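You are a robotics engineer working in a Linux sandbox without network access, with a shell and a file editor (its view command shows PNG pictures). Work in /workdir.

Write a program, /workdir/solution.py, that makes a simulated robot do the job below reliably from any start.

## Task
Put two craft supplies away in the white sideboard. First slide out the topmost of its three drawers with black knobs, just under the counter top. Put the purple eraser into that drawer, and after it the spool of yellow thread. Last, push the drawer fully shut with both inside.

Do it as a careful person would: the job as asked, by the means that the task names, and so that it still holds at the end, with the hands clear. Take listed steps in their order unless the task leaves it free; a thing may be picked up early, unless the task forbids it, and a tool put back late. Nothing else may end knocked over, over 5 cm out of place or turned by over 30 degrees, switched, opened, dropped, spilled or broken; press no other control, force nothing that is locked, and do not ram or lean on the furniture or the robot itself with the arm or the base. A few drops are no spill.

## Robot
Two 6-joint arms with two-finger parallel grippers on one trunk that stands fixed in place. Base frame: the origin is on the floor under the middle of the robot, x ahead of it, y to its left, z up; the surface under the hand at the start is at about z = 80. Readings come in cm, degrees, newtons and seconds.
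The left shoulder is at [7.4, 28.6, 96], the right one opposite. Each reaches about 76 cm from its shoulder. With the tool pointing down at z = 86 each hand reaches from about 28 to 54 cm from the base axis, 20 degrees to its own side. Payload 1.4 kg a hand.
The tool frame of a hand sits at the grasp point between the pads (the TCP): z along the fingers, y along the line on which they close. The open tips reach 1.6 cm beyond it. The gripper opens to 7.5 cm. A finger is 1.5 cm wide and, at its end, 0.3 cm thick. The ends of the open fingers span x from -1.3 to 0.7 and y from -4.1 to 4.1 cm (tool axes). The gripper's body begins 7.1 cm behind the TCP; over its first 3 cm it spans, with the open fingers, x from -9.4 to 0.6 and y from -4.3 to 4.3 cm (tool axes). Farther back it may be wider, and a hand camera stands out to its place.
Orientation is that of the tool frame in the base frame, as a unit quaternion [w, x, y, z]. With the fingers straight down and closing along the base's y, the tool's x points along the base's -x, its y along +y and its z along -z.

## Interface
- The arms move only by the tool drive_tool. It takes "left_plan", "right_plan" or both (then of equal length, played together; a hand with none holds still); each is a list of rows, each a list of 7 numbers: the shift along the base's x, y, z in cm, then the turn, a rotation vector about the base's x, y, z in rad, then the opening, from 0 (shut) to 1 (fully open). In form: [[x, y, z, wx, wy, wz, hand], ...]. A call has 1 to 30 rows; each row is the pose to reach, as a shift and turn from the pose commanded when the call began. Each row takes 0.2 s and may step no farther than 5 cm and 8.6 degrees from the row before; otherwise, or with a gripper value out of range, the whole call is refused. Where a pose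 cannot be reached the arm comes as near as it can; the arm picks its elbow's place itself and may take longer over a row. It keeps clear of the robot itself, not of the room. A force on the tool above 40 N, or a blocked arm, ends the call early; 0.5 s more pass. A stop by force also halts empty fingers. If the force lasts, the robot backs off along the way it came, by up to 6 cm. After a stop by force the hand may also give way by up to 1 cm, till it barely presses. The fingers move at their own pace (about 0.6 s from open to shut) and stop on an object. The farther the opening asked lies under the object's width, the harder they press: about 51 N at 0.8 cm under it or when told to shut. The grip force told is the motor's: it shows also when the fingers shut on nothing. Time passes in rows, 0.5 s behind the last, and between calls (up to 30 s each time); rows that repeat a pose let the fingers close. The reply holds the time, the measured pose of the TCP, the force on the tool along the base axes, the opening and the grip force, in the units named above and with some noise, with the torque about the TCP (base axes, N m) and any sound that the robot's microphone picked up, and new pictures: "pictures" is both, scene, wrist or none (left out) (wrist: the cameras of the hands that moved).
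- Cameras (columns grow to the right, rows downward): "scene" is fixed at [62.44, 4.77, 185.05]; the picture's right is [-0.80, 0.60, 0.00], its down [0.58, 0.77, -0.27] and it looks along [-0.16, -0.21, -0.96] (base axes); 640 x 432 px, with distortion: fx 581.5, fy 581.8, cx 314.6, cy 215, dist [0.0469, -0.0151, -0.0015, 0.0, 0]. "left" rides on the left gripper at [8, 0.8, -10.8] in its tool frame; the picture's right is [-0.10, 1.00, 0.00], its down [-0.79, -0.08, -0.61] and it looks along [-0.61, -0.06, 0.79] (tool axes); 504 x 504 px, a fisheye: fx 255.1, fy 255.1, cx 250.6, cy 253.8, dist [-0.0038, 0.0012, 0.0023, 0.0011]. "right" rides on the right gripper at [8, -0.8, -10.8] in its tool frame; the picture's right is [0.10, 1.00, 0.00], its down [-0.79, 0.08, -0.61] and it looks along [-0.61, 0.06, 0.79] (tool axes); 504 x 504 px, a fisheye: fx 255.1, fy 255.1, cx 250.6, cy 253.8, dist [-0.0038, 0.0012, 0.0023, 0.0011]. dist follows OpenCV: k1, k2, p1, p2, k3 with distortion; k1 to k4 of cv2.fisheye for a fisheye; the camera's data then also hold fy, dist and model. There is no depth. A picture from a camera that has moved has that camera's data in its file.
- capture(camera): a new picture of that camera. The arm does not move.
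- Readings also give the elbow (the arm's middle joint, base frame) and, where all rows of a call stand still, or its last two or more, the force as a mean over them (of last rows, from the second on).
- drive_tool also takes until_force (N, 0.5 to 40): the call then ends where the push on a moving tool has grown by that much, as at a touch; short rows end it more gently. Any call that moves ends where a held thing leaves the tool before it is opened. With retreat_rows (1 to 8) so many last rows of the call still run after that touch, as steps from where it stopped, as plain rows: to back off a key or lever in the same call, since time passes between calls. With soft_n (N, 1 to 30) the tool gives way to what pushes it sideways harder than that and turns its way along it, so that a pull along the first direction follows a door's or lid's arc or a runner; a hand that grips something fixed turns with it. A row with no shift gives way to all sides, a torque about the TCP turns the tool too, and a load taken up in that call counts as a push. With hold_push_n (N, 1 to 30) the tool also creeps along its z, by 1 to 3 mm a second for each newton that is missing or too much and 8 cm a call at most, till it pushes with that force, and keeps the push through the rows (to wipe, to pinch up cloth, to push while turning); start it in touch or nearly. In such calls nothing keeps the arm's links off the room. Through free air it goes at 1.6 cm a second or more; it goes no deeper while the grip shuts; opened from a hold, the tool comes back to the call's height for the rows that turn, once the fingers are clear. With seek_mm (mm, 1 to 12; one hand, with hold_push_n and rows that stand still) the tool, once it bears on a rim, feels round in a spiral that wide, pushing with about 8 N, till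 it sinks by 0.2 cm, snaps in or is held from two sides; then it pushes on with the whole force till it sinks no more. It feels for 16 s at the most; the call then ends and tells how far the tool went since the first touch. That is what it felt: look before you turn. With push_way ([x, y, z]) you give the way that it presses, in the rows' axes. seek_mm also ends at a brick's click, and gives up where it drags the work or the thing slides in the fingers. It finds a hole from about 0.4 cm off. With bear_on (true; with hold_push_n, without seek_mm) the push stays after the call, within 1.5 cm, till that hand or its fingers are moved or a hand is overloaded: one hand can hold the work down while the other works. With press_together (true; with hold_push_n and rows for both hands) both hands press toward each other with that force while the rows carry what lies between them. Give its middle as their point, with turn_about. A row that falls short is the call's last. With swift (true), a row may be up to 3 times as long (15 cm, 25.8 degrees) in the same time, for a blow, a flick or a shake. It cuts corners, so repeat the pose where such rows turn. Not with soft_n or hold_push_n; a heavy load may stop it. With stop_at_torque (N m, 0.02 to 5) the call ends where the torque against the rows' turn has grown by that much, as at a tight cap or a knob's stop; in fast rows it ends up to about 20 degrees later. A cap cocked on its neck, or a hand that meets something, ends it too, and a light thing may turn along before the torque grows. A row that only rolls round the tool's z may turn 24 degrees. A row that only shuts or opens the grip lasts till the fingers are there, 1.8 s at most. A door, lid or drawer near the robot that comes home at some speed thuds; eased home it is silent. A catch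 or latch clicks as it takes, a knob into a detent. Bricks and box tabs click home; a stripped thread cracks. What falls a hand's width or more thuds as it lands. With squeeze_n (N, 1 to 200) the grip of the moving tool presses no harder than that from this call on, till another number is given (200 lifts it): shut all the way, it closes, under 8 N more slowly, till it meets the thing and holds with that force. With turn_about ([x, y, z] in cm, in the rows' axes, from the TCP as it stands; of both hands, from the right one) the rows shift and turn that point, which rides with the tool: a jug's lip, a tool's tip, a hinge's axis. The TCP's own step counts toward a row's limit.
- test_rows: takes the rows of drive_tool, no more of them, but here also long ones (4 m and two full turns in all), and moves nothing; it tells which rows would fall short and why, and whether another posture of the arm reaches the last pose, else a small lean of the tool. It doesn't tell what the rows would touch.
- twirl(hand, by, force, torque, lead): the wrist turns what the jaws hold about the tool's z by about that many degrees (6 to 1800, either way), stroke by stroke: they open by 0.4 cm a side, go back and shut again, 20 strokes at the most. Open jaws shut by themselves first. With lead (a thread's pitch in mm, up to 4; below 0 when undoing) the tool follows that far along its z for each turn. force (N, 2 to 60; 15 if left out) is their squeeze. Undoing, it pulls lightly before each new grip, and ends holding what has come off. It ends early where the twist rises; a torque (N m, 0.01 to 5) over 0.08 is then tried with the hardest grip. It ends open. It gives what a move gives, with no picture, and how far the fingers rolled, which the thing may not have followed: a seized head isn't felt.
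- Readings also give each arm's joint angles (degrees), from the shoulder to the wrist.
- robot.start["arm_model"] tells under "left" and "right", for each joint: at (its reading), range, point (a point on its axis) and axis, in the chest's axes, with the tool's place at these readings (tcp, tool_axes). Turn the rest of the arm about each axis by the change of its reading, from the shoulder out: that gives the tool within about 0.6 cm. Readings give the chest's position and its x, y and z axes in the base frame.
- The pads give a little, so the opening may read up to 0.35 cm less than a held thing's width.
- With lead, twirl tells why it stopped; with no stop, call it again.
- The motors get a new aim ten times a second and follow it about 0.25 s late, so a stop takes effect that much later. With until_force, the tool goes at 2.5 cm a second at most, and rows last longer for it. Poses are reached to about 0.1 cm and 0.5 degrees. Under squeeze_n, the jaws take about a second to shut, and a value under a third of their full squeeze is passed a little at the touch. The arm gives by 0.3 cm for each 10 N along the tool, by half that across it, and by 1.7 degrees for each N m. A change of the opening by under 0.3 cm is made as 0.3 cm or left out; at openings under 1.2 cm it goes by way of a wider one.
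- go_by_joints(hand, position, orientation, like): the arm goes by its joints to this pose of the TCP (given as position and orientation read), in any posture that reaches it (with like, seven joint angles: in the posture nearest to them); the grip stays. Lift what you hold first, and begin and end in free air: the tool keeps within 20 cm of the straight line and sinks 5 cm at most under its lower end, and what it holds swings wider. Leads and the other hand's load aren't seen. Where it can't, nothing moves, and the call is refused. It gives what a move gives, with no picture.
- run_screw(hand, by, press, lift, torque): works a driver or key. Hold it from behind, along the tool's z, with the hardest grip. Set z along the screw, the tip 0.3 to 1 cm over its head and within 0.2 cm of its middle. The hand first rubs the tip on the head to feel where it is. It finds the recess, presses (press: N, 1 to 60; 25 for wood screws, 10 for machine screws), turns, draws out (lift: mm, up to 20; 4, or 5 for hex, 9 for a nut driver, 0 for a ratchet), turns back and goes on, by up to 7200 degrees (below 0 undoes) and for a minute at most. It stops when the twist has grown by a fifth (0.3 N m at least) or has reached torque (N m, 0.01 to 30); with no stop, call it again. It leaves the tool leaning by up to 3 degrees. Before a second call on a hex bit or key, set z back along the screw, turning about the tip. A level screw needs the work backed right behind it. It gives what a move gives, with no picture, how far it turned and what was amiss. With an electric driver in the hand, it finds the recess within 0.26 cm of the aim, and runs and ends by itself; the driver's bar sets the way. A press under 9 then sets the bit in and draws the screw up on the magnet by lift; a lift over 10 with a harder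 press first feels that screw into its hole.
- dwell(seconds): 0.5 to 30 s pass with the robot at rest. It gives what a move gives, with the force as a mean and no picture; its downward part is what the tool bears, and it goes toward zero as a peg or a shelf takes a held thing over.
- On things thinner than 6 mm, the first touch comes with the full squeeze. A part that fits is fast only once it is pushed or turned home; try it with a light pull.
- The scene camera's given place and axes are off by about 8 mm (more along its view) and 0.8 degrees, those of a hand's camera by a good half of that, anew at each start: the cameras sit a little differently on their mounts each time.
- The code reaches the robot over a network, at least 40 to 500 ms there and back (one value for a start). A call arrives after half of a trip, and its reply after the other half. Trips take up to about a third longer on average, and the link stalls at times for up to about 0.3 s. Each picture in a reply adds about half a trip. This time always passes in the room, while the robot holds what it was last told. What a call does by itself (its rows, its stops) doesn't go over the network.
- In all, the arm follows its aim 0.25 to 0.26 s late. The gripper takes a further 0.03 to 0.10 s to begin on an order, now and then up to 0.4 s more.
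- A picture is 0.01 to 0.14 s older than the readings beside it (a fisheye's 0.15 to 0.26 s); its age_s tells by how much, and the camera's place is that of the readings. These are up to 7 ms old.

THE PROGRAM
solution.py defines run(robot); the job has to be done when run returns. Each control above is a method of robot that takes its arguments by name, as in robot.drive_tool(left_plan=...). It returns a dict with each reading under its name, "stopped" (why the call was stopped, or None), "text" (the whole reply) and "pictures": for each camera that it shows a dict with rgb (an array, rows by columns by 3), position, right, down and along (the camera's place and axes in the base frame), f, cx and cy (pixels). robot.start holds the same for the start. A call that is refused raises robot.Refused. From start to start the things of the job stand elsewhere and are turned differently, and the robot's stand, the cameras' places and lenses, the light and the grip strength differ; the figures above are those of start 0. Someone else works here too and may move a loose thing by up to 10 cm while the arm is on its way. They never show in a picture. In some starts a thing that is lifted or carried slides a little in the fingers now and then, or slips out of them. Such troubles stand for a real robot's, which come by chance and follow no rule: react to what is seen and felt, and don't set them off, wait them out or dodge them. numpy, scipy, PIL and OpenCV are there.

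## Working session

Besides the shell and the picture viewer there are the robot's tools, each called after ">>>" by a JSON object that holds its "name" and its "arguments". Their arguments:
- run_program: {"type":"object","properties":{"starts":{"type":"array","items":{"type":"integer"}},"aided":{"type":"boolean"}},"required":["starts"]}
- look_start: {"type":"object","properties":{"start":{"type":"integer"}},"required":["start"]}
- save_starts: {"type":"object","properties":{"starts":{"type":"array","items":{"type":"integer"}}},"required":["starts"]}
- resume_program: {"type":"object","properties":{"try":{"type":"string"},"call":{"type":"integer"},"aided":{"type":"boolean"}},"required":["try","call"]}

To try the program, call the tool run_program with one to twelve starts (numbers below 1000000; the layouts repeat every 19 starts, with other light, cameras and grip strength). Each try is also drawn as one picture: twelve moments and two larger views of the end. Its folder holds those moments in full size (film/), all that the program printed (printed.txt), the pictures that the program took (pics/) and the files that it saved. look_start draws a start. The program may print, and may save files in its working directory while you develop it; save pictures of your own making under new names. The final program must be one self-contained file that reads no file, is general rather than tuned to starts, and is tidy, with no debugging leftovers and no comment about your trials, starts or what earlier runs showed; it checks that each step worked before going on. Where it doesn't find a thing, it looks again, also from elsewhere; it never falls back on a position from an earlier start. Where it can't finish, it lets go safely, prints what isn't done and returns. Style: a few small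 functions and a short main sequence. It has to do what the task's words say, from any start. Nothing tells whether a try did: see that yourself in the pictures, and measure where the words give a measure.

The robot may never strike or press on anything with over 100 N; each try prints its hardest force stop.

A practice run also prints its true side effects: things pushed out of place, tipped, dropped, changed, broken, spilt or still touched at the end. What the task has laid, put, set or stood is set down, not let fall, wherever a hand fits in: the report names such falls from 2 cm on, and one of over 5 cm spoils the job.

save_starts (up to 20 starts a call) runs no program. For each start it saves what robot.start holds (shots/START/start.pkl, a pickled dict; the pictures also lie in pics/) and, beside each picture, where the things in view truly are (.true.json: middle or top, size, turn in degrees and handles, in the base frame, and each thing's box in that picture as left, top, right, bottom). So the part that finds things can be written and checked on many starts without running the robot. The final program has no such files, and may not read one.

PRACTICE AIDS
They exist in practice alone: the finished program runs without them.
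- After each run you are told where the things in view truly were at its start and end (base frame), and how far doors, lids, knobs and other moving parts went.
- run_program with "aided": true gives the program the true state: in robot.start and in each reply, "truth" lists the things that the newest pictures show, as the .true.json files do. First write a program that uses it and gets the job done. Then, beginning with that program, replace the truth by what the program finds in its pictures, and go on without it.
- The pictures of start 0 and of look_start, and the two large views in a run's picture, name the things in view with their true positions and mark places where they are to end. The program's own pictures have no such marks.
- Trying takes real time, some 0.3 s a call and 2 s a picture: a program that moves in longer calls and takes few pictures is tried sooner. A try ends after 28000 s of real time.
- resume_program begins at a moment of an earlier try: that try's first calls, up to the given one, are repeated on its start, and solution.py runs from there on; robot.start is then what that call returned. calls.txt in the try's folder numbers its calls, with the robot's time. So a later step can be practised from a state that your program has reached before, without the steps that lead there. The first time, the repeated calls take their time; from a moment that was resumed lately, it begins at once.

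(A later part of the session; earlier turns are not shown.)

```bash
cd /workdir && cat main.py
```

```text
"""Slide out the sideboard's top drawer, put the eraser and the spool in, and shut it.

Lengths are in cm, angles in degrees. A pose is a pair (position, Rotation) of the TCP.
"""
import itertools
from collections import namedtuple

import cv2
import numpy as np
from numpy.linalg import norm
from scipy.optimize import least_squares
from scipy.spatial.distance import cdist
from scipy.spatial.transform import Rotation

UP = np.array([0.0, 0.0, 1.0])

# The sideboard's build, in axes (out, side, up) from the head of the top drawer's knob.
COUNTER_Z, RAIL_Z, KNOB_Z, FLOOR_Z = 80.0, 73.0, 66.0, 57.6
KNOBS = np.array([[0, 0, 0], [0, 0, -23.6], [0, 0, -47.2], [0, 26.9, -0.3], [0, -26.9, -0.3]])
KNOB_WIDTH = 3.5
COUNTER_EDGE, DRAWER_FRONT, DRAWER_HALF_WIDTH = -0.5, -5.3, 17.3
PULL = 27

# The hand, in tool axes.
FULL_OPENING = 7.5
PICK_OPENING = 6.0
TIP_CORNERS = np.array([[0.7, -3.9, 1.6], [0.7, 3.9, 1.6]])
HAND = np.array([[x, side * y, z] for side in (-1, 1) for x, y, z in [
    (0.7, 3.3, 1.6), (-1.3, 3.3, 1.6), (0.7, 3.8, -1), (-1.8, 3.8, -1), (0.6, 6.2, -7), (-9.4, 4.3, -7),
    (-4.4, 6.2, -8), (-12, 3, -17), (9.5, 2.5, -9.5), (9.5, 2.5, -12.5), (9.5, 0, -9.5), (9.5, 0, -12.5)]])
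WRIST, WRIST_REACH = np.array([-4.4, 0, -24.0]), 51.0
TRAVEL_Z = 94.0


class Unfinished(Exception):
    """A step could not be done."""


# ---------------------------------------------------------------- shapes

def sleeve(length, width, height):
    """A paper sleeve with open ends: its top face, and what its sides add to the outline."""
    return np.array([[x * reach, y * width, z] for x in (-0.5, 0.5) for y in (-0.5, 0.5)
                     for reach, z in ((length, height), (length / 2, 0.2))])


def rings(*radii_and_heights):
    turn = np.linspace(0, 2 * np.pi, 24, endpoint=False)
    return np.vstack([np.c_[r * np.cos(turn), r * np.sin(turn), np.full(24, h)]
                      for r, h in radii_and_heights])


def thread(radius, bottom, top):
    """The thread that shows under an upright spool's top flange, for an eye that looks along x."""
    base = rings((radius, bottom))
    return np.vstack([base[base[:, 0] < 0.01], [-0.35, radius, top], [-0.35, -radius, top]])


def purple(r, g, b):
    return np.where((r > 1.05 * g) & (b > 0.8 * r), (b - g) / (b + g + 10), 0), b - g


def yellow(r, g, b):
    return np.where((r > g) & (g > 0.48 * r), (g - 1.5 * b) / (g + b + 10), 0), g - b


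# One way a thing can rest: the points of its coloured part (x along its length), how far the
# whole may reach from that part's middle, its width between the fingers, the height of the
# fingertips in the grip, and whether it looks the same from all sides.
Rest = namedtuple("Rest", "points half_length width grip_height round")
Thing = namedtuple("Thing", "name colour rests")
Place = namedtuple("Place", "position yaw rest in_drawer")

KNOB_HEAD = rings((KNOB_WIDTH / 2, 0), (1.3, 0.4), (1.3, -0.4))[:, ::-1]
ERASER = Thing("eraser", purple, [Rest(sleeve(3.62, 2.2, 1.2), 4.2, 2.2, 0.55, False),
                                  Rest(sleeve(3.62, 1.2, 2.2), 4.2, 1.2, 1.0, False)])
SPOOL = Thing("spool", yellow, [Rest(thread(1.18, 0.45, 3.52), 1.4, 2.7, 1.6, True),
                                Rest(rings((1.2, -1.7), (1.2, 1.7))[:, ::-1] + 1.4 * UP, 2.2, 2.7, 0.8, False)])


# ---------------------------------------------------------------- geometry

def turn(yaw):
    return Rotation.from_euler("z", yaw, degrees=True)


def bearing(vector):
    return np.degrees(np.arctan2(vector[1], vector[0]))


def attitude(heading, tilt, lean=0):
    """Fingers down, then tipped forward by tilt and sideways by lean, facing heading."""
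    return Rotation.from_euler("ZXY", [heading, lean, 180 - tilt], degrees=True)


def at_height(position, z):
    return np.array([position[0], position[1], z])


class Sideboard:
    """Where the sideboard stands: its top knob when shut and as it is now, and its facing."""

    def __init__(self, knob, yaw):
        self.knob, self.handle, self.yaw = knob, knob, yaw
        self.roll, self.opened, self.contents = 0, False, []

    @property
    def out(self):
        return turn(self.yaw).apply([1, 0, 0])

    @property
    def pulled(self):
        return (self.handle - self.knob) @ self.out

    def point(self, out, side, z):
        return at_height(self.knob, z) + turn(self.yaw).apply([out, side, 0])

    def local(self, points):
        return turn(-self.yaw).apply(points - at_height(self.knob, 0))

    def room(self, points):
        """The least distance of the points from the open drawer's rim; below 0 outside it."""
        out, side, z = np.atleast_2d(self.local(points)).T
        return np.min([np.maximum(out - COUNTER_EDGE, z - COUNTER_Z),
                       np.maximum(self.pulled + DRAWER_FRONT - out, z - COUNTER_Z),
                       np.maximum(DRAWER_HALF_WIDTH - abs(side), z - RAIL_Z)])

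    def may_lie(self, position, eye):
        """Whether a thing at this position on the counter or the drawer's floor can be seen."""
        out, side, z = self.local(position)
        if z > RAIL_Z:
            return -35 < out < COUNTER_EDGE + 3 and abs(side) < 42
        sight = position + (eye - position) * min(1, (COUNTER_Z + 3 - z) / (eye[2] - z))
        return (self.local(sight)[0] > COUNTER_EDGE + 1 and out < self.pulled
                and abs(side) < DRAWER_HALF_WIDTH + 4)


# ---------------------------------------------------------------- cameras

def lens(picture):
    return np.array([[picture["f"], 0, picture["cx"]], [0, picture["fy"], picture["cy"]], [0, 0, 1.0]])


def axes(picture):
    return np.c_[picture["right"], picture["down"], picture["along"]]


def project(picture, points):
    seen = ((points - picture["position"]) @ axes(picture)).reshape(-1, 1, 3)
    model = cv2.fisheye if picture["model"] == "fisheye" else cv2
    pixels, _ = model.projectPoints(seen, np.zeros(3), np.zeros(3), lens(picture), picture["dist"])
    return pixels.reshape(-1, 2)


def on_level(picture, pixel, z):
    """Where the pixel's line of sight comes down to the height z, or None."""
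    model = cv2.fisheye if picture["model"] == "fisheye" else cv2
    flat = model.undistortPoints(np.float64(pixel).reshape(1, 1, 2), lens(picture), picture["dist"])
    ray = axes(picture) @ np.append(flat, 1)
    drop = z - picture["position"][2]
    return picture["position"] + ray * drop / ray[2] if drop < 0 and ray[2] < -0.1 else None


def adjusted(picture, change):
    """The picture with its camera shifted and turned along the camera's own axes."""
    old = axes(picture)
    right, down, along = (old @ Rotation.from_rotvec(change[3:], degrees=True).as_matrix()).T
    return dict(picture, position=picture["position"] + old @ change[:3],
                right=right, down=down, along=along)


def brightness(picture):
    return cv2.GaussianBlur(picture["rgb"].astype(np.float32), (0, 0), 0.8).max(axis=2)


def contours(mask):
    found, _ = cv2.findContours(mask.astype(np.uint8), cv2.RETR_EXTERNAL, cv2.CHAIN_APPROX_NONE)
    return [c.reshape(-1, 2) for c in found]


def fingertip(bright, expected):
    """The pixel of the dark fingertip that points up near the expected one, or None."""
    corner = np.int32(expected) - 30
    window = bright[corner[1]:corner[1] + 66, corner[0]:corner[0] + 60]
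    dark, light = np.percentile(window, [3, 65])
    if light < 1.7 * dark:
        return None
    finger = max(contours(window < dark + 0.35 * (light - dark)), key=cv2.contourArea)
    top = finger[finger[:, 1] <= finger[:, 1].min() + 2]
    if top[:, 1].min() < 3 or finger[:, 1].max() < 65 or np.ptp(top[:, 0]) > 10:
        return None
    return corner + [top[:, 0].mean(), top[:, 1].min() - 0.5]


def mount_error(picture, bright, tips):
    """How the hand's camera sits off its given place, told by the fingertips; None if unseen."""
    seen = [fingertip(bright, pixel) for pixel in project(picture, tips)]
    if any(pixel is None for pixel in seen):
        return None
    fit = least_squares(lambda change: np.append(
        project(adjusted(picture, change), tips) - seen, change / 0.5), np.zeros(6))
    return fit.x if fit.cost < 15 else None


# ---------------------------------------------------------------- seeing

WAYS = rings((1, 0))[:, :2]


def outline(pixels):
    """How far the pixels reach in each direction of the picture."""
    return (pixels @ WAYS.T).max(axis=0)


def fit_shape(picture, seen, points, guess, yaws, slack):
    """Position, yaw and relative misfit of the shape whose outline matches the seen one."""
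    def misfit(v):
        shown = outline(project(picture, turn(v[3]).apply(points) + v[:3]))
        return np.r_[(shown - seen) / 2.5, (v[:3] - guess) / slack, (v[3] - yaw) / yaw_slack]

    yaw_slack = 2 if len(yaws) == 1 else 200
    fits = []
    for yaw in yaws:
        fits.append(least_squares(misfit, np.append(guess, yaw), x_scale=[1, 1, 1, 30], max_nfev=20))
    best = min(fits, key=lambda fit: fit.cost)
    radius = seen.mean()
    return best.x[:3], best.x[3], 2.5 * np.sqrt(2 * best.cost / len(seen)) / (radius + 5)


def dark_spots(picture):
    """Middles and outlines of the roundish dark spots on a light ground."""
    bright = brightness(picture)
    ground = cv2.morphologyEx(bright, cv2.MORPH_CLOSE, np.ones((71, 71), np.uint8))
    spots = []
    for edge in contours(bright < 0.55 * ground):
        middle, radius = cv2.minEnclosingCircle(edge)
        if 3 < radius < 40 and cv2.contourArea(edge) > 0.45 * np.pi * radius ** 2:
            spots.append((np.array(middle), outline(edge) + 0.3))
    return spots


def see_sideboard(picture):
    """The sideboard, from the pattern of its knobs; None unless four match on a front in view."""
    spots = np.array([middle for middle, _ in dark_spots(picture)])
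    level = [p for p in (on_level(picture, spot, KNOB_Z) for spot in spots) if p is not None]

    def offsets(v):
        knobs = turn(v[2]).apply(KNOBS) + [v[0], v[1], KNOB_Z]
        gaps = project(adjusted(picture, v[3:]), knobs)[:, None] - spots
        return gaps[range(len(KNOBS)), norm(gaps, axis=2).argmin(axis=1)]

    def misfit(v):
        return np.r_[offsets(v).ravel() / 2, v[3:6] / 0.8, v[6:] / 2.5]

    fits = []
    for top, door in itertools.permutations(level, 2):
        if abs(norm(door - top) - KNOBS[3, 1]) < 9:
            out = np.cross(UP, door - top)
            yaw = bearing(out * np.sign(out @ (picture["position"] - top)))
            fits.append(least_squares(misfit, np.r_[top[:2], yaw, np.zeros(6)],
                                      loss="cauchy", f_scale=2, max_nfev=40))
    for fit in sorted(fits, key=lambda fit: fit.cost):
        board = Sideboard(at_height(fit.x, KNOB_Z), fit.x[2])
        matched = norm(offsets(fit.x), axis=1) < 4
        out, side, _ = board.local(picture["position"])
        if matched[0] and matched.sum() >= 4 and out > 0.7 * abs(side):
            return board
    return None


def see_knob(picture, expected, yaw):
    """The middle of the knob's head near the expected place, from a close picture, or None."""
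    fits = [fit_shape(picture, seen, KNOB_HEAD, expected, [yaw], 5) for _, seen in dark_spots(picture)]
    fits = [fit for fit in fits if fit[2] < 0.08 and norm(fit[0] - expected) < 8]
    return min(fits, key=lambda fit: fit[2])[0] if fits else None


def coloured_spots(picture, colour):
    """Middles and outlines of the spots of a colour, whatever the cast of the light."""
    rgb = cv2.GaussianBlur(picture["rgb"].astype(np.float32), (0, 0), 0.8)
    high, low = rgb.max(axis=2), rgb.min(axis=2)
    pale = rgb[(low > 0.6 * high) & (high < 250) & (high >= min(np.median(high), 120))]
    white = np.median(pale, axis=0) if len(pale) > 100 else np.ones(3)
    purity, strength = colour(*np.moveaxis(rgb * white.mean() / white, 2, 0))
    core = (purity > 0.16) & (strength > 10)
    core = cv2.morphologyEx(core.astype(np.uint8), cv2.MORPH_OPEN, np.ones((2, 2), np.uint8))
    core = cv2.morphologyEx(core, cv2.MORPH_CLOSE, np.ones((5, 5), np.uint8))
    spots = []
    for edge in contours(core):
        if cv2.contourArea(edge) > 25:
            near = cv2.fillConvexPoly(np.zeros_like(core), cv2.convexHull(edge), 1)
            level = np.median(strength[near & core > 0])
            near = cv2.dilate(near, np.ones((5, 5), np.uint8)) > 0
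            pixels = np.argwhere(near & (strength > 0.45 * level))[:, ::-1]
            spots.append((pixels.mean(axis=0), outline(pixels) + 0.3))
    return spots


def see_thing(picture, thing, board):
    """The place of the thing on the counter or in the open drawer, or None."""
    best, least = None, 0.13
    for middle, seen in coloured_spots(picture, thing.colour):
        for z, rest in itertools.product((COUNTER_Z, FLOOR_Z), thing.rests):
            guess = on_level(picture, middle, z + rest.points[:, 2].mean())
            if guess is not None and board.may_lie(at_height(guess, z), picture["position"]):
                yaws = [bearing(guess - picture["position"])] if rest.round else [0, 60, 120]
                position, yaw, misfit = fit_shape(picture, seen, rest.points, at_height(guess, z),
                                                  yaws, np.array([20, 20, 1.0]))
                misfit *= (1 if rest is thing.rests[0] else 1.5) * (1 if z == COUNTER_Z else 0.5)
                if misfit < least:
                    best, least = Place(position, yaw, rest, z == FLOOR_Z), misfit
    return best


# ---------------------------------------------------------------- the arms

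class Arm:
    """One arm with its hand and camera, and the latest readings of it."""

    def __init__(self, robot, hand):
        self.robot, self.hand, self.reply = robot, hand, robot.start
        self.opening = FULL_OPENING
        self.shoulder = np.array(robot.start["arm_model"][hand]["point"][0])
        self.shoulder[2] = robot.start["chest position"][2]
        self.mount, self.brightest = np.zeros(6), 0

    def read(self, name):
        return np.array(self.reply[f"{self.hand}_{name}"])

    @property
    def position(self):
        return self.read("position")

    @property
    def rotation(self):
        return Rotation.from_quat(np.roll(self.read("orientation"), -1))

    def rows(self, poses, step, most):
        """Rows that lead straight from pose to pose, with at most so many for each."""
        rows, (start, held) = [], (self.position, self.rotation)
        for position, rotation in poses:
            shift, spin = position - start, (rotation * held.inv()).as_rotvec()
            count = min(most, 1 + int(max(norm(shift) / step, norm(spin) / 0.13)))
            for part in np.arange(1, count + 1) / count:
                turned = Rotation.from_rotvec(part * spin) * held * self.rotation.inv()
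                row = np.r_[start + part * shift - self.position, turned.as_rotvec()]
                rows.append(row.tolist() + [self.opening / FULL_OPENING])
            start, held = position, rotation
< truncated lines 350-386 >
...(heights[-1] - z, 0.2, 0.3) * UP)
            heights.append(self.position[2])
            under_way = len(heights) > 5 or (len(heights) > 3 and heights[0] - heights[-4] > 0.3)
            if stopped or (under_way and heights[-4] - heights[-1] < 0.2):
                return True
        return False

    def set_opening(self, opening):
        self.opening = opening
        self.drive(self.position)

    def holds(self, width):
        return self.opening == 0 and abs(self.read("opening") - width) < 0.6

    def rise(self):
        """Go up to where the hand clears everything, drawn in as far as its reach demands."""
        position = at_height(self.position, max(TRAVEL_Z, self.position[2]))
        inward = at_height(self.shoulder - position, 0)
        while self.stretch(position, self.rotation) < 1.5 and norm(position - self.shoulder) > 30:
            position = position + inward / norm(inward)
        self.drive(position)

    def withdraw(self):
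        """Let go, back away along the fingers, and rise."""
        if self.opening == 0 and self.read("opening") > 0.8:
            self.set_opening(min(FULL_OPENING, self.read("opening") + 1.5))
        self.drive(self.position - 6 * self.rotation.apply(UP))
        self.opening = FULL_OPENING
        self.rise()

    def park(self):
        self.rise()
        self.move((np.array([25, 1.4 * self.shoulder[1], 100]), attitude(0, 0)))

    def look(self):
        """A picture from the hand's camera, with the camera's place trued on the open fingertips."""
        picture = self.robot.capture(camera=self.hand)["pictures"][self.hand]
        if self.read("opening") > FULL_OPENING - 0.15:
            self.brightest = np.maximum(self.brightest, brightness(picture))
            error = mount_error(picture, self.brightest, self.rotation.apply(TIP_CORNERS) + self.position)
            self.mount = self.mount if error is None else error
        return adjusted(picture, self.mount)


# ---------------------------------------------------------------- the drawer

def find_sideboard(arm):
    """Look for the sideboard from one place after another, till two views agree on it."""
    found = []
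    for radius, heading in itertools.product((32, 26), (-25, -42, -10, -58, 8)):
        position = at_height(arm.shoulder, TRAVEL_Z + 2) + turn(heading).apply([radius, 0, 0])
        pose = position, attitude(heading, 35)
        if arm.can_follow([pose]):
            arm.move(pose)
            board = see_sideboard(arm.look())
            for other in found if board else []:
                if norm(board.knob - other.knob) < 5 and board.out @ other.out > 0.99:
                    return Sideboard((board.knob + other.knob) / 2, bearing(board.out + other.out))
            found += [board] if board else []
    raise Unfinished("the sideboard's knobs were not found")


def at_knob(board, handle, back=0.0, up=0.0):
    """The pose at the knob: nearly level under the counter's edge, steeper farther out."""
    tilt = np.interp(board.local(handle)[0], (0, PULL), (64, 47))
    roll = Rotation.from_rotvec(board.roll * board.out, degrees=True)
    return handle + (back + 0.7) * board.out + up * UP, roll * attitude(board.yaw + 180, tilt)


def way_to_knob(board, handle):
    """Poses that lead from above, clear of the counter's edge, to just in front of the knob."""
    front, rotation = at_knob(board, handle, 9 if board.local(handle)[0] < 7 else 2.5, 7)
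    return [(at_height(front, TRAVEL_Z - 2), attitude(board.yaw + 180, 35)),
            (front, rotation), at_knob(board, handle, 2.5, 1)]


def plan_pull(board, arms):
    """The arm with the most reach for the pull, and the pull's length; sets the hand's roll."""
    for length, arm, board.roll in itertools.product(range(PULL, 20, -2), arms, (0, 27)):
        near, far = board.knob - 2 * board.out, board.knob + (length + 1) * board.out
        pull = [at_knob(board, near), at_knob(board, far)]
        poses = way_to_knob(board, board.knob) + pull + way_to_knob(board, far)[::-1]
        if arm.stretch(*pull[0]) > 0 and arm.can_follow(poses):
            return arm, length
    raise Unfinished("the drawer's knob is out of reach")


def spot_knob(arm, board):
    """Correct the knob's place by a close look; tell whether it was seen."""
    seen = see_knob(arm.look(), board.handle, board.yaw)
    board.handle = board.handle if seen is None else seen
    return seen is not None


def grip_knob(arm, board):
    arm.move(way_to_knob(board, board.handle)[0])
    for stage, step in ((1, 2.0), (2, 1.2)):
        arm.move(way_to_knob(board, board.handle)[stage], step=step)
        if not spot_knob(arm, board):
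            raise Unfinished("the knob was not seen")
    arm.settle(*at_knob(board, board.handle))
    arm.set_opening(0)
    if not arm.holds(KNOB_WIDTH):
        raise Unfinished("the knob was missed")


def leave_knob(arm, board):
    """Let go and back away; tell whether the knob was seen on the way."""
    arm.set_opening(FULL_OPENING)
    *away, near = way_to_knob(board, board.handle)
    arm.move(near)
    seen = spot_knob(arm, board)
    arm.move(*away[::-1])
    return seen


def slide_drawer(arm, board, to, **options):
    """Move the held knob till the drawer is so far out."""
    start, shift = arm.position, (to - board.pulled) * board.out
    arm.drive(start + shift, at_knob(board, board.handle + shift)[1], **options)
    board.handle = board.handle + arm.position - start


def open_drawer(arm, board, length):
    """Pull the top drawer out, and see that it has come."""
    grip_knob(arm, board)
    if not board.opened:
        board.knob, board.opened = board.handle, True
    for _ in range(2):
        if board.pulled < length - 3:
            slide_drawer(arm, board, length, step=1.0, soft_n=6)
    if not leave_knob(arm, board) or board.pulled < length - 5:
        raise Unfinished("the drawer did not come out")
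    board.yaw = bearing(board.handle - board.knob)


def shut_drawer(arm, board):
    """Ease the drawer in, press it till its catch takes, and see that its knob is back."""
    grip_knob(arm, board)
    slide_drawer(arm, board, min(board.pulled, 3.5), step=0.9, soft_n=6)
    for force in (13, 20, 26, 32):
        if "click" not in arm.reply["text"]:
            slide_drawer(arm, board, -2.5, step=0.25, until_force=force)
    if not leave_knob(arm, board) or board.pulled > 0.5:
        raise Unfinished("the drawer did not go home")


# ---------------------------------------------------------------- the things

def views(arm, board):
    """Pictures of the counter and the open drawer, each from another place."""
    for out, side in ((-12, 8), (9, -5), (-12, 26), (20, 0), (-22, 12)):
        target = board.point(out, side, TRAVEL_Z)
        heading = bearing(target - arm.shoulder)
        pose = target - turn(heading).apply([14, 0, 0]), attitude(heading, 28)
        arm.rise()
        if arm.can_follow([pose]):
            arm.move(pose)
            yield arm.look()
    arm.park()
    yield arm.robot.capture(camera="scene")["pictures"]["scene"]


def find_thing(board, thing, pictures):
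    """The place of the thing, and the places of the other things that are in its way."""
    for picture in pictures:
        place = see_thing(picture, thing, board)
        if place:
            others = [see_thing(picture, other, board) for other in (ERASER, SPOOL) if other is not thing]
            return place, [other for other in others if other and not other.in_drawer] + board.contents
    raise Unfinished(f"the {thing.name} was not found")


def way_to_thing(base, rest, rotation):
    """Poses that lead from above to the grip, the last one, of a thing that rests at base."""
    tips = rotation.apply(HAND[HAND[:, 2] > 1])
    ground = base - at_height(0.3 * tips.mean(axis=0), tips[:, 2].min())
    near, along = ground + 3.5 * UP, rotation.apply(UP)
    if base[2] < RAIL_Z:
        way = [at_height(ground, COUNTER_Z + 7), near + 5 * UP]
    else:
        way = [near - 10 * along, near - 5 * along]
    return [(position, rotation) for position in way + [near, ground + rest.grip_height * UP]]


def awkwardness(arm, board, base, rest, rotation, others):
    """What speaks against this grip of a thing at base: little room, little reach left."""
    poses = way_to_thing(base, rest, rotation)
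    hand = rotation.apply(HAND) + poses[-1][0]
    room = board.room(hand) if base[2] < RAIL_Z else 9
    for other in others:
        length = np.linspace(-1, 1, 5)[:, None] * [other.rest.half_length, 0, 0]
        body = turn(other.yaw).apply(np.vstack([other.rest.points, length])) + other.position
        room = min(room, cdist(hand, body).min() - 1, cdist([base], body).min() - 1.5)
    stretch = min(arm.stretch(*pose) for pose in poses)
    if room < -0.5 or stretch < 0:
        return np.inf
    return max(0, 3.5 - room) ** 2 + max(0, 2.5 - stretch) ** 2


def drawer_spots(arm, board, rest, tilt, lean, others):
    """The cost of each spot where a thing can be set down, and the way there; best first."""
    middle = (COUNTER_EDGE + board.pulled + DRAWER_FRONT) / 2
    spots = []
    for out, side, swing in itertools.product((0, -2.5, 2.5), range(-12, 7, 2), (0, -15, 15, 30)):
        base = board.point(middle + out, side, FLOOR_Z)
        rotation = attitude(board.yaw - 90 + swing, tilt, lean)
        cost = awkwardness(arm, board, base, rest, rotation, others)
        cost += abs(swing) / 60 + abs(out) / 10 - side / (20 if board.contents else 2)
        spots.append((cost, way_to_thing(base, rest, rotation)))
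    return sorted(spots, key=lambda spot: spot[0])


def plan_carry(arm, board, place, others):
    """The hand's rotation for the grip, and the poses that take the thing into the drawer."""
    if place.rest.round:
        ahead = bearing(place.position - arm.shoulder)
        headings = [(ahead + swing, abs(swing) / 30) for swing in range(-90, 91, 15)]
    else:
        headings = [(place.yaw + flip + skew, (skew / 10) ** 2)
                    for flip in (0, 180) for skew in range(-30, 31, 10)]
    plans = []
    for tilt, lean in itertools.product((12, 20, 27, 33, 39, 45), (0, -8, 8)):
        spots = drawer_spots(arm, board, place.rest, tilt, lean, others)[:3]
        for heading, cost in headings:
            rotation = attitude(heading, tilt, lean)
            cost += awkwardness(arm, board, place.position, place.rest, rotation, others)
            cost += abs(lean) / 2 + abs(tilt - 25) / 12
            plans += [(cost + more, rotation, way) for more, way in spots if cost + more < np.inf]
    for _, rotation, way_down in sorted(plans, key=lambda plan: plan[0])[:60]:
        way_in = way_to_thing(place.position, place.rest, rotation)
        if arm.can_follow(way_in + [way_in[1], way_down[0], way_down[-1]]):
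            return rotation, way_down
    raise Unfinished("it lies out of reach")


def close_in(arm, board, thing, place, rotation):
    """Come down over the thing under fresh looks; returns the pose of the grip."""
    for stage in (0, 1, 2):
        arm.move(way_to_thing(place.position, place.rest, rotation)[stage])
        seen = see_thing(arm.look(), thing, board)
        if not seen or seen.rest is not place.rest or norm((seen.position - place.position)[:2]) > 2.5:
            raise Unfinished(f"the {thing.name} was no longer in its place")
        if not seen.rest.round:
            rotation = turn((seen.yaw - place.yaw + 90) % 180 - 90) * rotation
        place = seen
    return way_to_thing(place.position, place.rest, rotation)[-1]


def grip_thing(arm, rest, grip, rotation):
    """Lower the fingers around the thing, narrowing them as they go, and shut them.

    Fingers that travel far while they touch the cloth would pinch it up with the thing.
    """
    arm.opening = PICK_OPENING
    arm.move((grip + 1.8 * UP, rotation), step=1.0)
    for play, above in ((1.9, 0.6), (0.9, 0.0)):
        arm.set_opening(rest.width + play)
        arm.lower(grip[2] + above)
    arm.set_opening(0)
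    if not arm.holds(rest.width):
        raise Unfinished("the fingers did not get hold of it")


def carry(arm, poses, width):
    """Take the held thing through the poses; tell whether it got there."""
    return not any(arm.drive(*pose) or not arm.holds(width) for pose in poses)


def move_thing(arm, board, thing, place, others):
    """Take the thing over the counter into the drawer, and lower it till it rests."""
    rotation, (above, _, near, _) = plan_carry(arm, board, place, others)
    grip_thing(arm, place.rest, *close_in(arm, board, thing, place, rotation))
    alone = all(other.in_drawer for other in others)
    lifted = arm.position + (4.5 if alone else 8.5) * UP, arm.rotation
    edge = board.point(-3, np.clip(board.local(place.position)[1], -8, 8), lifted[0][2]), above[1]
    if not carry(arm, [lifted, edge, above, near], place.rest.width) and arm.holds(place.rest.width):
        carry(arm, [(at_height(arm.position, above[0][2]), arm.rotation), lifted], place.rest.width)
    if not arm.holds(place.rest.width):
        raise Unfinished(f"the {thing.name} slipped")
    arm.lower(arm.position[2] - 9)
    arm.set_opening(place.rest.width + 2)
    arm.move((arm.position + 8 * UP, arm.rotation))
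    arm.set_opening(FULL_OPENING)


def stow(arm, board, thing):
    """Put the thing into the open drawer, and see that it is there."""
    place, others = find_thing(board, thing, views(arm, board))
    if not place.in_drawer:
        move_thing(arm, board, thing, place, others)
        place, _ = find_thing(board, thing, itertools.chain([arm.look()], views(arm, board)))
    if not place.in_drawer:
        raise Unfinished(f"the {thing.name} did not get into the drawer")
    board.contents.append(place)


# ---------------------------------------------------------------- the job

def persist(step, arm, *arguments, tries=4):
    """Repeat a step till its own checks pass; after a failure the hand lets go and draws back."""
    for _ in range(tries):
        try:
            return step(arm, *arguments)
        except (Unfinished, arm.robot.Refused) as trouble:
            print(f"{step.__name__}: {trouble}")
            arm.withdraw()
    raise Unfinished(f"{step.__name__} failed {tries} times")


def run(robot):
    left, right = Arm(robot, "left"), Arm(robot, "right")
    to_do = ["open the drawer", "put the eraser in", "put the spool in", "shut the drawer"]
    try:
        right.park()
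        board = persist(find_sideboard, left, tries=2)
        left.park()
        puller, length = plan_pull(board, (left, right))
        persist(open_drawer, puller, board, length)
        to_do.pop(0)
        left.park()
        for thing in (ERASER, SPOOL):
            persist(stow, right, board, thing, tries=8)
            to_do.pop(0)
        right.park()
        persist(shut_drawer, puller, board)
        to_do.pop(0)
    except (Unfinished, robot.Refused) as trouble:
        print(f"Not done: {', '.join(to_do)} ({trouble})")
```

```bash
cd /workdir && cat dbg.py sh.py mv.py && ls
```

```text
# ======== development wrapper
import functools, pickle, time
np.set_printoptions(precision=2, suppress=True, linewidth=220)
LOG = open("log.txt", "w")
TRUTH = {}
def say(*a):
    print(*a, file=LOG, flush=True)
def short(v):
    if isinstance(v, Place):
        return f"P({v.position} y{v.yaw:.0f} w{v.rest.width}{'r' if v.rest.round else ''}{' DRAWER' if v.in_drawer else ''})"
    if isinstance(v, Sideboard):
        return f"B({v.knob} h{v.handle} y{v.yaw:.1f} p{v.pulled:.2f})"
    if isinstance(v, Rotation):
        e = v.as_euler("ZXY", degrees=True)
        return f"R(h{e[0]:.0f} t{(180 - e[2] + 180) % 360 - 180:.0f} l{e[1]:.0f})"
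    if isinstance(v, Arm):
        return v.hand
    if isinstance(v, Thing):
        return v.name
        return "pic"
    if isinstance(v, (list, tuple)):
        return "[" + ",".join(short(x) for x in v[-3:]) + "]"
    return str(v)
def traced(f, enter=False):
    @functools.wraps(f)
    def g(*a, **k):
        if enter:
            say(">>", f.__name__, *map(short, a))
        t = time.time()
        r = f(*a, **k)
        say("<<" if enter else "  ", f.__name__, *([] if enter else [short(x) for x in a if isinstance(x, Thing)]), "=", short(r), *([] if enter else [f"{time.time() - t:.1f}s"]))
        return r
    return g
for _n in "see_sideboard see_knob see_thing plan_pull plan_carry".split():
    globals()[_n] = traced(globals()[_n])
for _n in "grip_knob slide_drawer open_drawer shut_drawer close_in grip_thing carry stow".split():
    globals()[_n] = traced(globals()[_n], True)
class Spy:
    def __init__(s, robot):
        s.robot, s.start, s.Refused, s.n = robot, robot.start, robot.Refused, 0
    def __getattr__(s, name):
        def call(**k):
            r = getattr(s.robot, name)(**k)
            s.n += 1
            if name == "capture": s.last = r
            if name == "drive_tool":
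                h = "left" if "left_plan" in k else "right"
                rows = k[h + "_plan"]
                if QUIET is not None and not r["stopped"]:
                    QUIET.append(r[h + "_position"][2])
                    return r
                say(f"{s.n:3d} {h[0]} t{r['t']} n{len(rows)} d{np.array(rows[-1][:3])} -> {r[h + '_position']} F{r[h + '_ft_force']} op{r[h + '_opening']}/{r[h + '_finger_force']:.0f}",
                    {a: b for a, b in k.items() if "plan" not in a} or "", "TOUCH" if "changed by as much" in (r["stopped"] or "") else (r["stopped"] or "")[:150], *[l[:260] for l in r["text"].split("\n") if "sound" in l or "heard" in l or "short" in l or "reach" in l][:2])
            elif name == "capture":
                say(f"{s.n:3d} capture", k["camera"], *[f"{t['name'][:2]}{t['centre']}y{t.get('yaw')}" for t in r.get("truth", []) if t["name"] in ("eraser", "thread spool") and t["centre"][2] < 86])
            elif name == "test_rows" and "every row" not in r["text"]:
                say(f"{s.n:3d} test", r["text"][:150].replace("\n", " "))
            return r
        return call
_carry = carry
def carry(arm, poses, width):
    if PICS:
        arm.robot.capture(camera=arm.hand)
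    return _carry(arm, poses, width)
def quiet(f):
    def g(self, *a):
        global QUIET
        QUIET = []
        z = self.position
        try:
            r = f(self, *a)
        finally:
            zs, QUIET = QUIET, None
        say("  ", f.__name__, *a, "from", z, "z:", *[f"{v:.2f}" for v in zs], "to", self.position, "=", r, "op", self.read("opening"))
        return r
    return g
QUIET = None
Arm.lower = quiet(Arm.lower)
_park = Arm.park
def park(self):
    say("mount", self.hand, self.mount)
    _park(self)
Arm.park = park
PICS = True
_run = run
def run(robot):
    _run(Spy(robot))
# condensed view of logs: sh.py run_no_from [run_no_to]
import sys,glob,re
for d in sorted(glob.glob('runs/*')):
    n=int(d[5:8])
    if not int(sys.argv[1])<=n<=int(sys.argv[2] if len(sys.argv)>2 else sys.argv[1]): continue
    print('=====',d,open(d+'/printed.txt').read()[-200:].strip())
    for l in open(d+'/log.txt'):
        l=l.rstrip()
        if re.match(r'\s*\d+ [lr] t',l):
            if not re.search("stopped|reach|sound|heard|left the|TOUCH|d.0. 0. 0.. .*op(2.[0-8]|0.|1.)",l): continue
            l=re.sub(r' t[\d.]+ n\d+ d\[.*?\]| F\[.*?\]','',l)[:230]
        elif 'capture' in l or l.startswith('>>') or l.startswith('mount') or ' test ' in l or 'see_knob = [' in l or l.endswith('= None') and l.startswith('<<') and 'pick' not in l or 'slide_drawer' in l: continue
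        elif 'see_thing' in l or 'carry = True' in l or 'see_sideboard = B' in l: continue
        elif 'plan_carry' in l: l=re.sub(r',\[\[\[.*\[\[','@',l)
        l=re.sub(r'(\.\d\d)\d+',r'\1',l)
        print(re.sub(r' \d\.\ds$','',re.sub(' +',' ',l))[:230])
# where the truth shows a thing moving between captures, and the height of things in the grip
import sys,glob,re,numpy as np
for d in sorted(glob.glob('runs/*')):
    if not int(sys.argv[1])<=int(d[5:8])<=int(sys.argv[-1]): continue
    last={};o=[]
    for l in open(d+'/log.txt'):
        if ' capture ' in l:
            for n,v in re.findall(r'(er|th)\[(.*?)\]',l):
                p=np.array(eval(v))
                if n in last and np.linalg.norm(p-last[n])>0.9 and not(p[2]<65 and last[n][2]>75): o.append(f'{l.split()[0]}:{n}{last[n].tolist()}->{p.tolist()}')
                last[n]=p
    z=[round(float(re.search(r'to \[.*?([\d.]+) *\] =',l).group(1)),1) for l in open(d+'/log.txt') if re.match(r'\s+lower 5',l)]
    print(d[5:],z,{k:v[2] for k,v in last.items()},*o)
an.py
base.py
cam.py
dbg.py
e1.py
kin.py
log.txt
main.py
meas.py
meas2.py
meas3.py
meas4.py
mm.py
mont.py
mv.py
ov.py
pics
pk.py
pnp.py
reach1.py
runs
sh.py
shots
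solution.py
start0
t1.py
t2.py
t3.py
t4.py
t5.py
t6.py
t7.py
t8.py
tab.py
tmp
tv.py
```

```bash
cd /workdir && sed -n 345,392p main.py && cat main.py dbg.py > solution.py
```

```text
                turned = Rotation.from_rotvec(part * spin) * held * self.rotation.inv()
                row = np.r_[start + part * shift - self.position, turned.as_rotvec()]
                rows.append(row.tolist() + [self.opening / FULL_OPENING])
            start, held = position, rotation
        return rows

    def stretch(self, position, rotation):
        """The reach that is left over in this pose."""
        offset = position + rotation.apply(WRIST) - self.shoulder
        return WRIST_REACH - np.hypot(norm(offset[:2]) - 2, offset[2])

    def can_follow(self, poses):
        rows = self.rows(poses, 4, 30 // len(poses))
        return "every row is in reach" in self.robot.test_rows(**{f"{self.hand}_plan": rows})["text"]

    def drive(self, position, rotation=None, step=2.5, **options):
        """Go straight to the pose; tell whether the move was stopped on the way."""
        rows = self.rows([(position, self.rotation if rotation is None else rotation)], step, 29)
        self.reply = self.robot.drive_tool(**{f"{self.hand}_plan": rows + rows[-1:]}, **options)
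        return bool(self.reply["stopped"])

    def move(self, *poses, step=2.5):
        for pose in poses:
            if self.drive(*pose, step=step):
                raise Unfinished(f"the {self.hand} arm was stopped: {self.reply['stopped']}")

    def settle(self, position, rotation):
        """Go slowly to the pose, and make up for what friction leaves of the way."""
        for _ in range(4):
            self.move((position, rotation), step=0.5)
            if norm(self.position - position) < 0.4:
                return

    def lower(self, z):
        """Go down to the height in small steps; tell whether the hand came to rest on something.

        The wrist yields under a few newtons, so a touch shows in the height and not in the force.
        """
        heights = [self.position[2]]
        while heights[-1] > z + 0.08:
            stopped = self.drive(self.position - np.clip(heights[-1] - z, 0.2, 0.3) * UP)
            heights.append(self.position[2])
            under_way = len(heights) > 5 or (len(heights) > 3 and heights[0] - heights[-4] > 0.3)
            if stopped or (under_way and heights[-4] - heights[-1] < 0.2):
                return True
        return False

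    def set_opening(self, opening):
```

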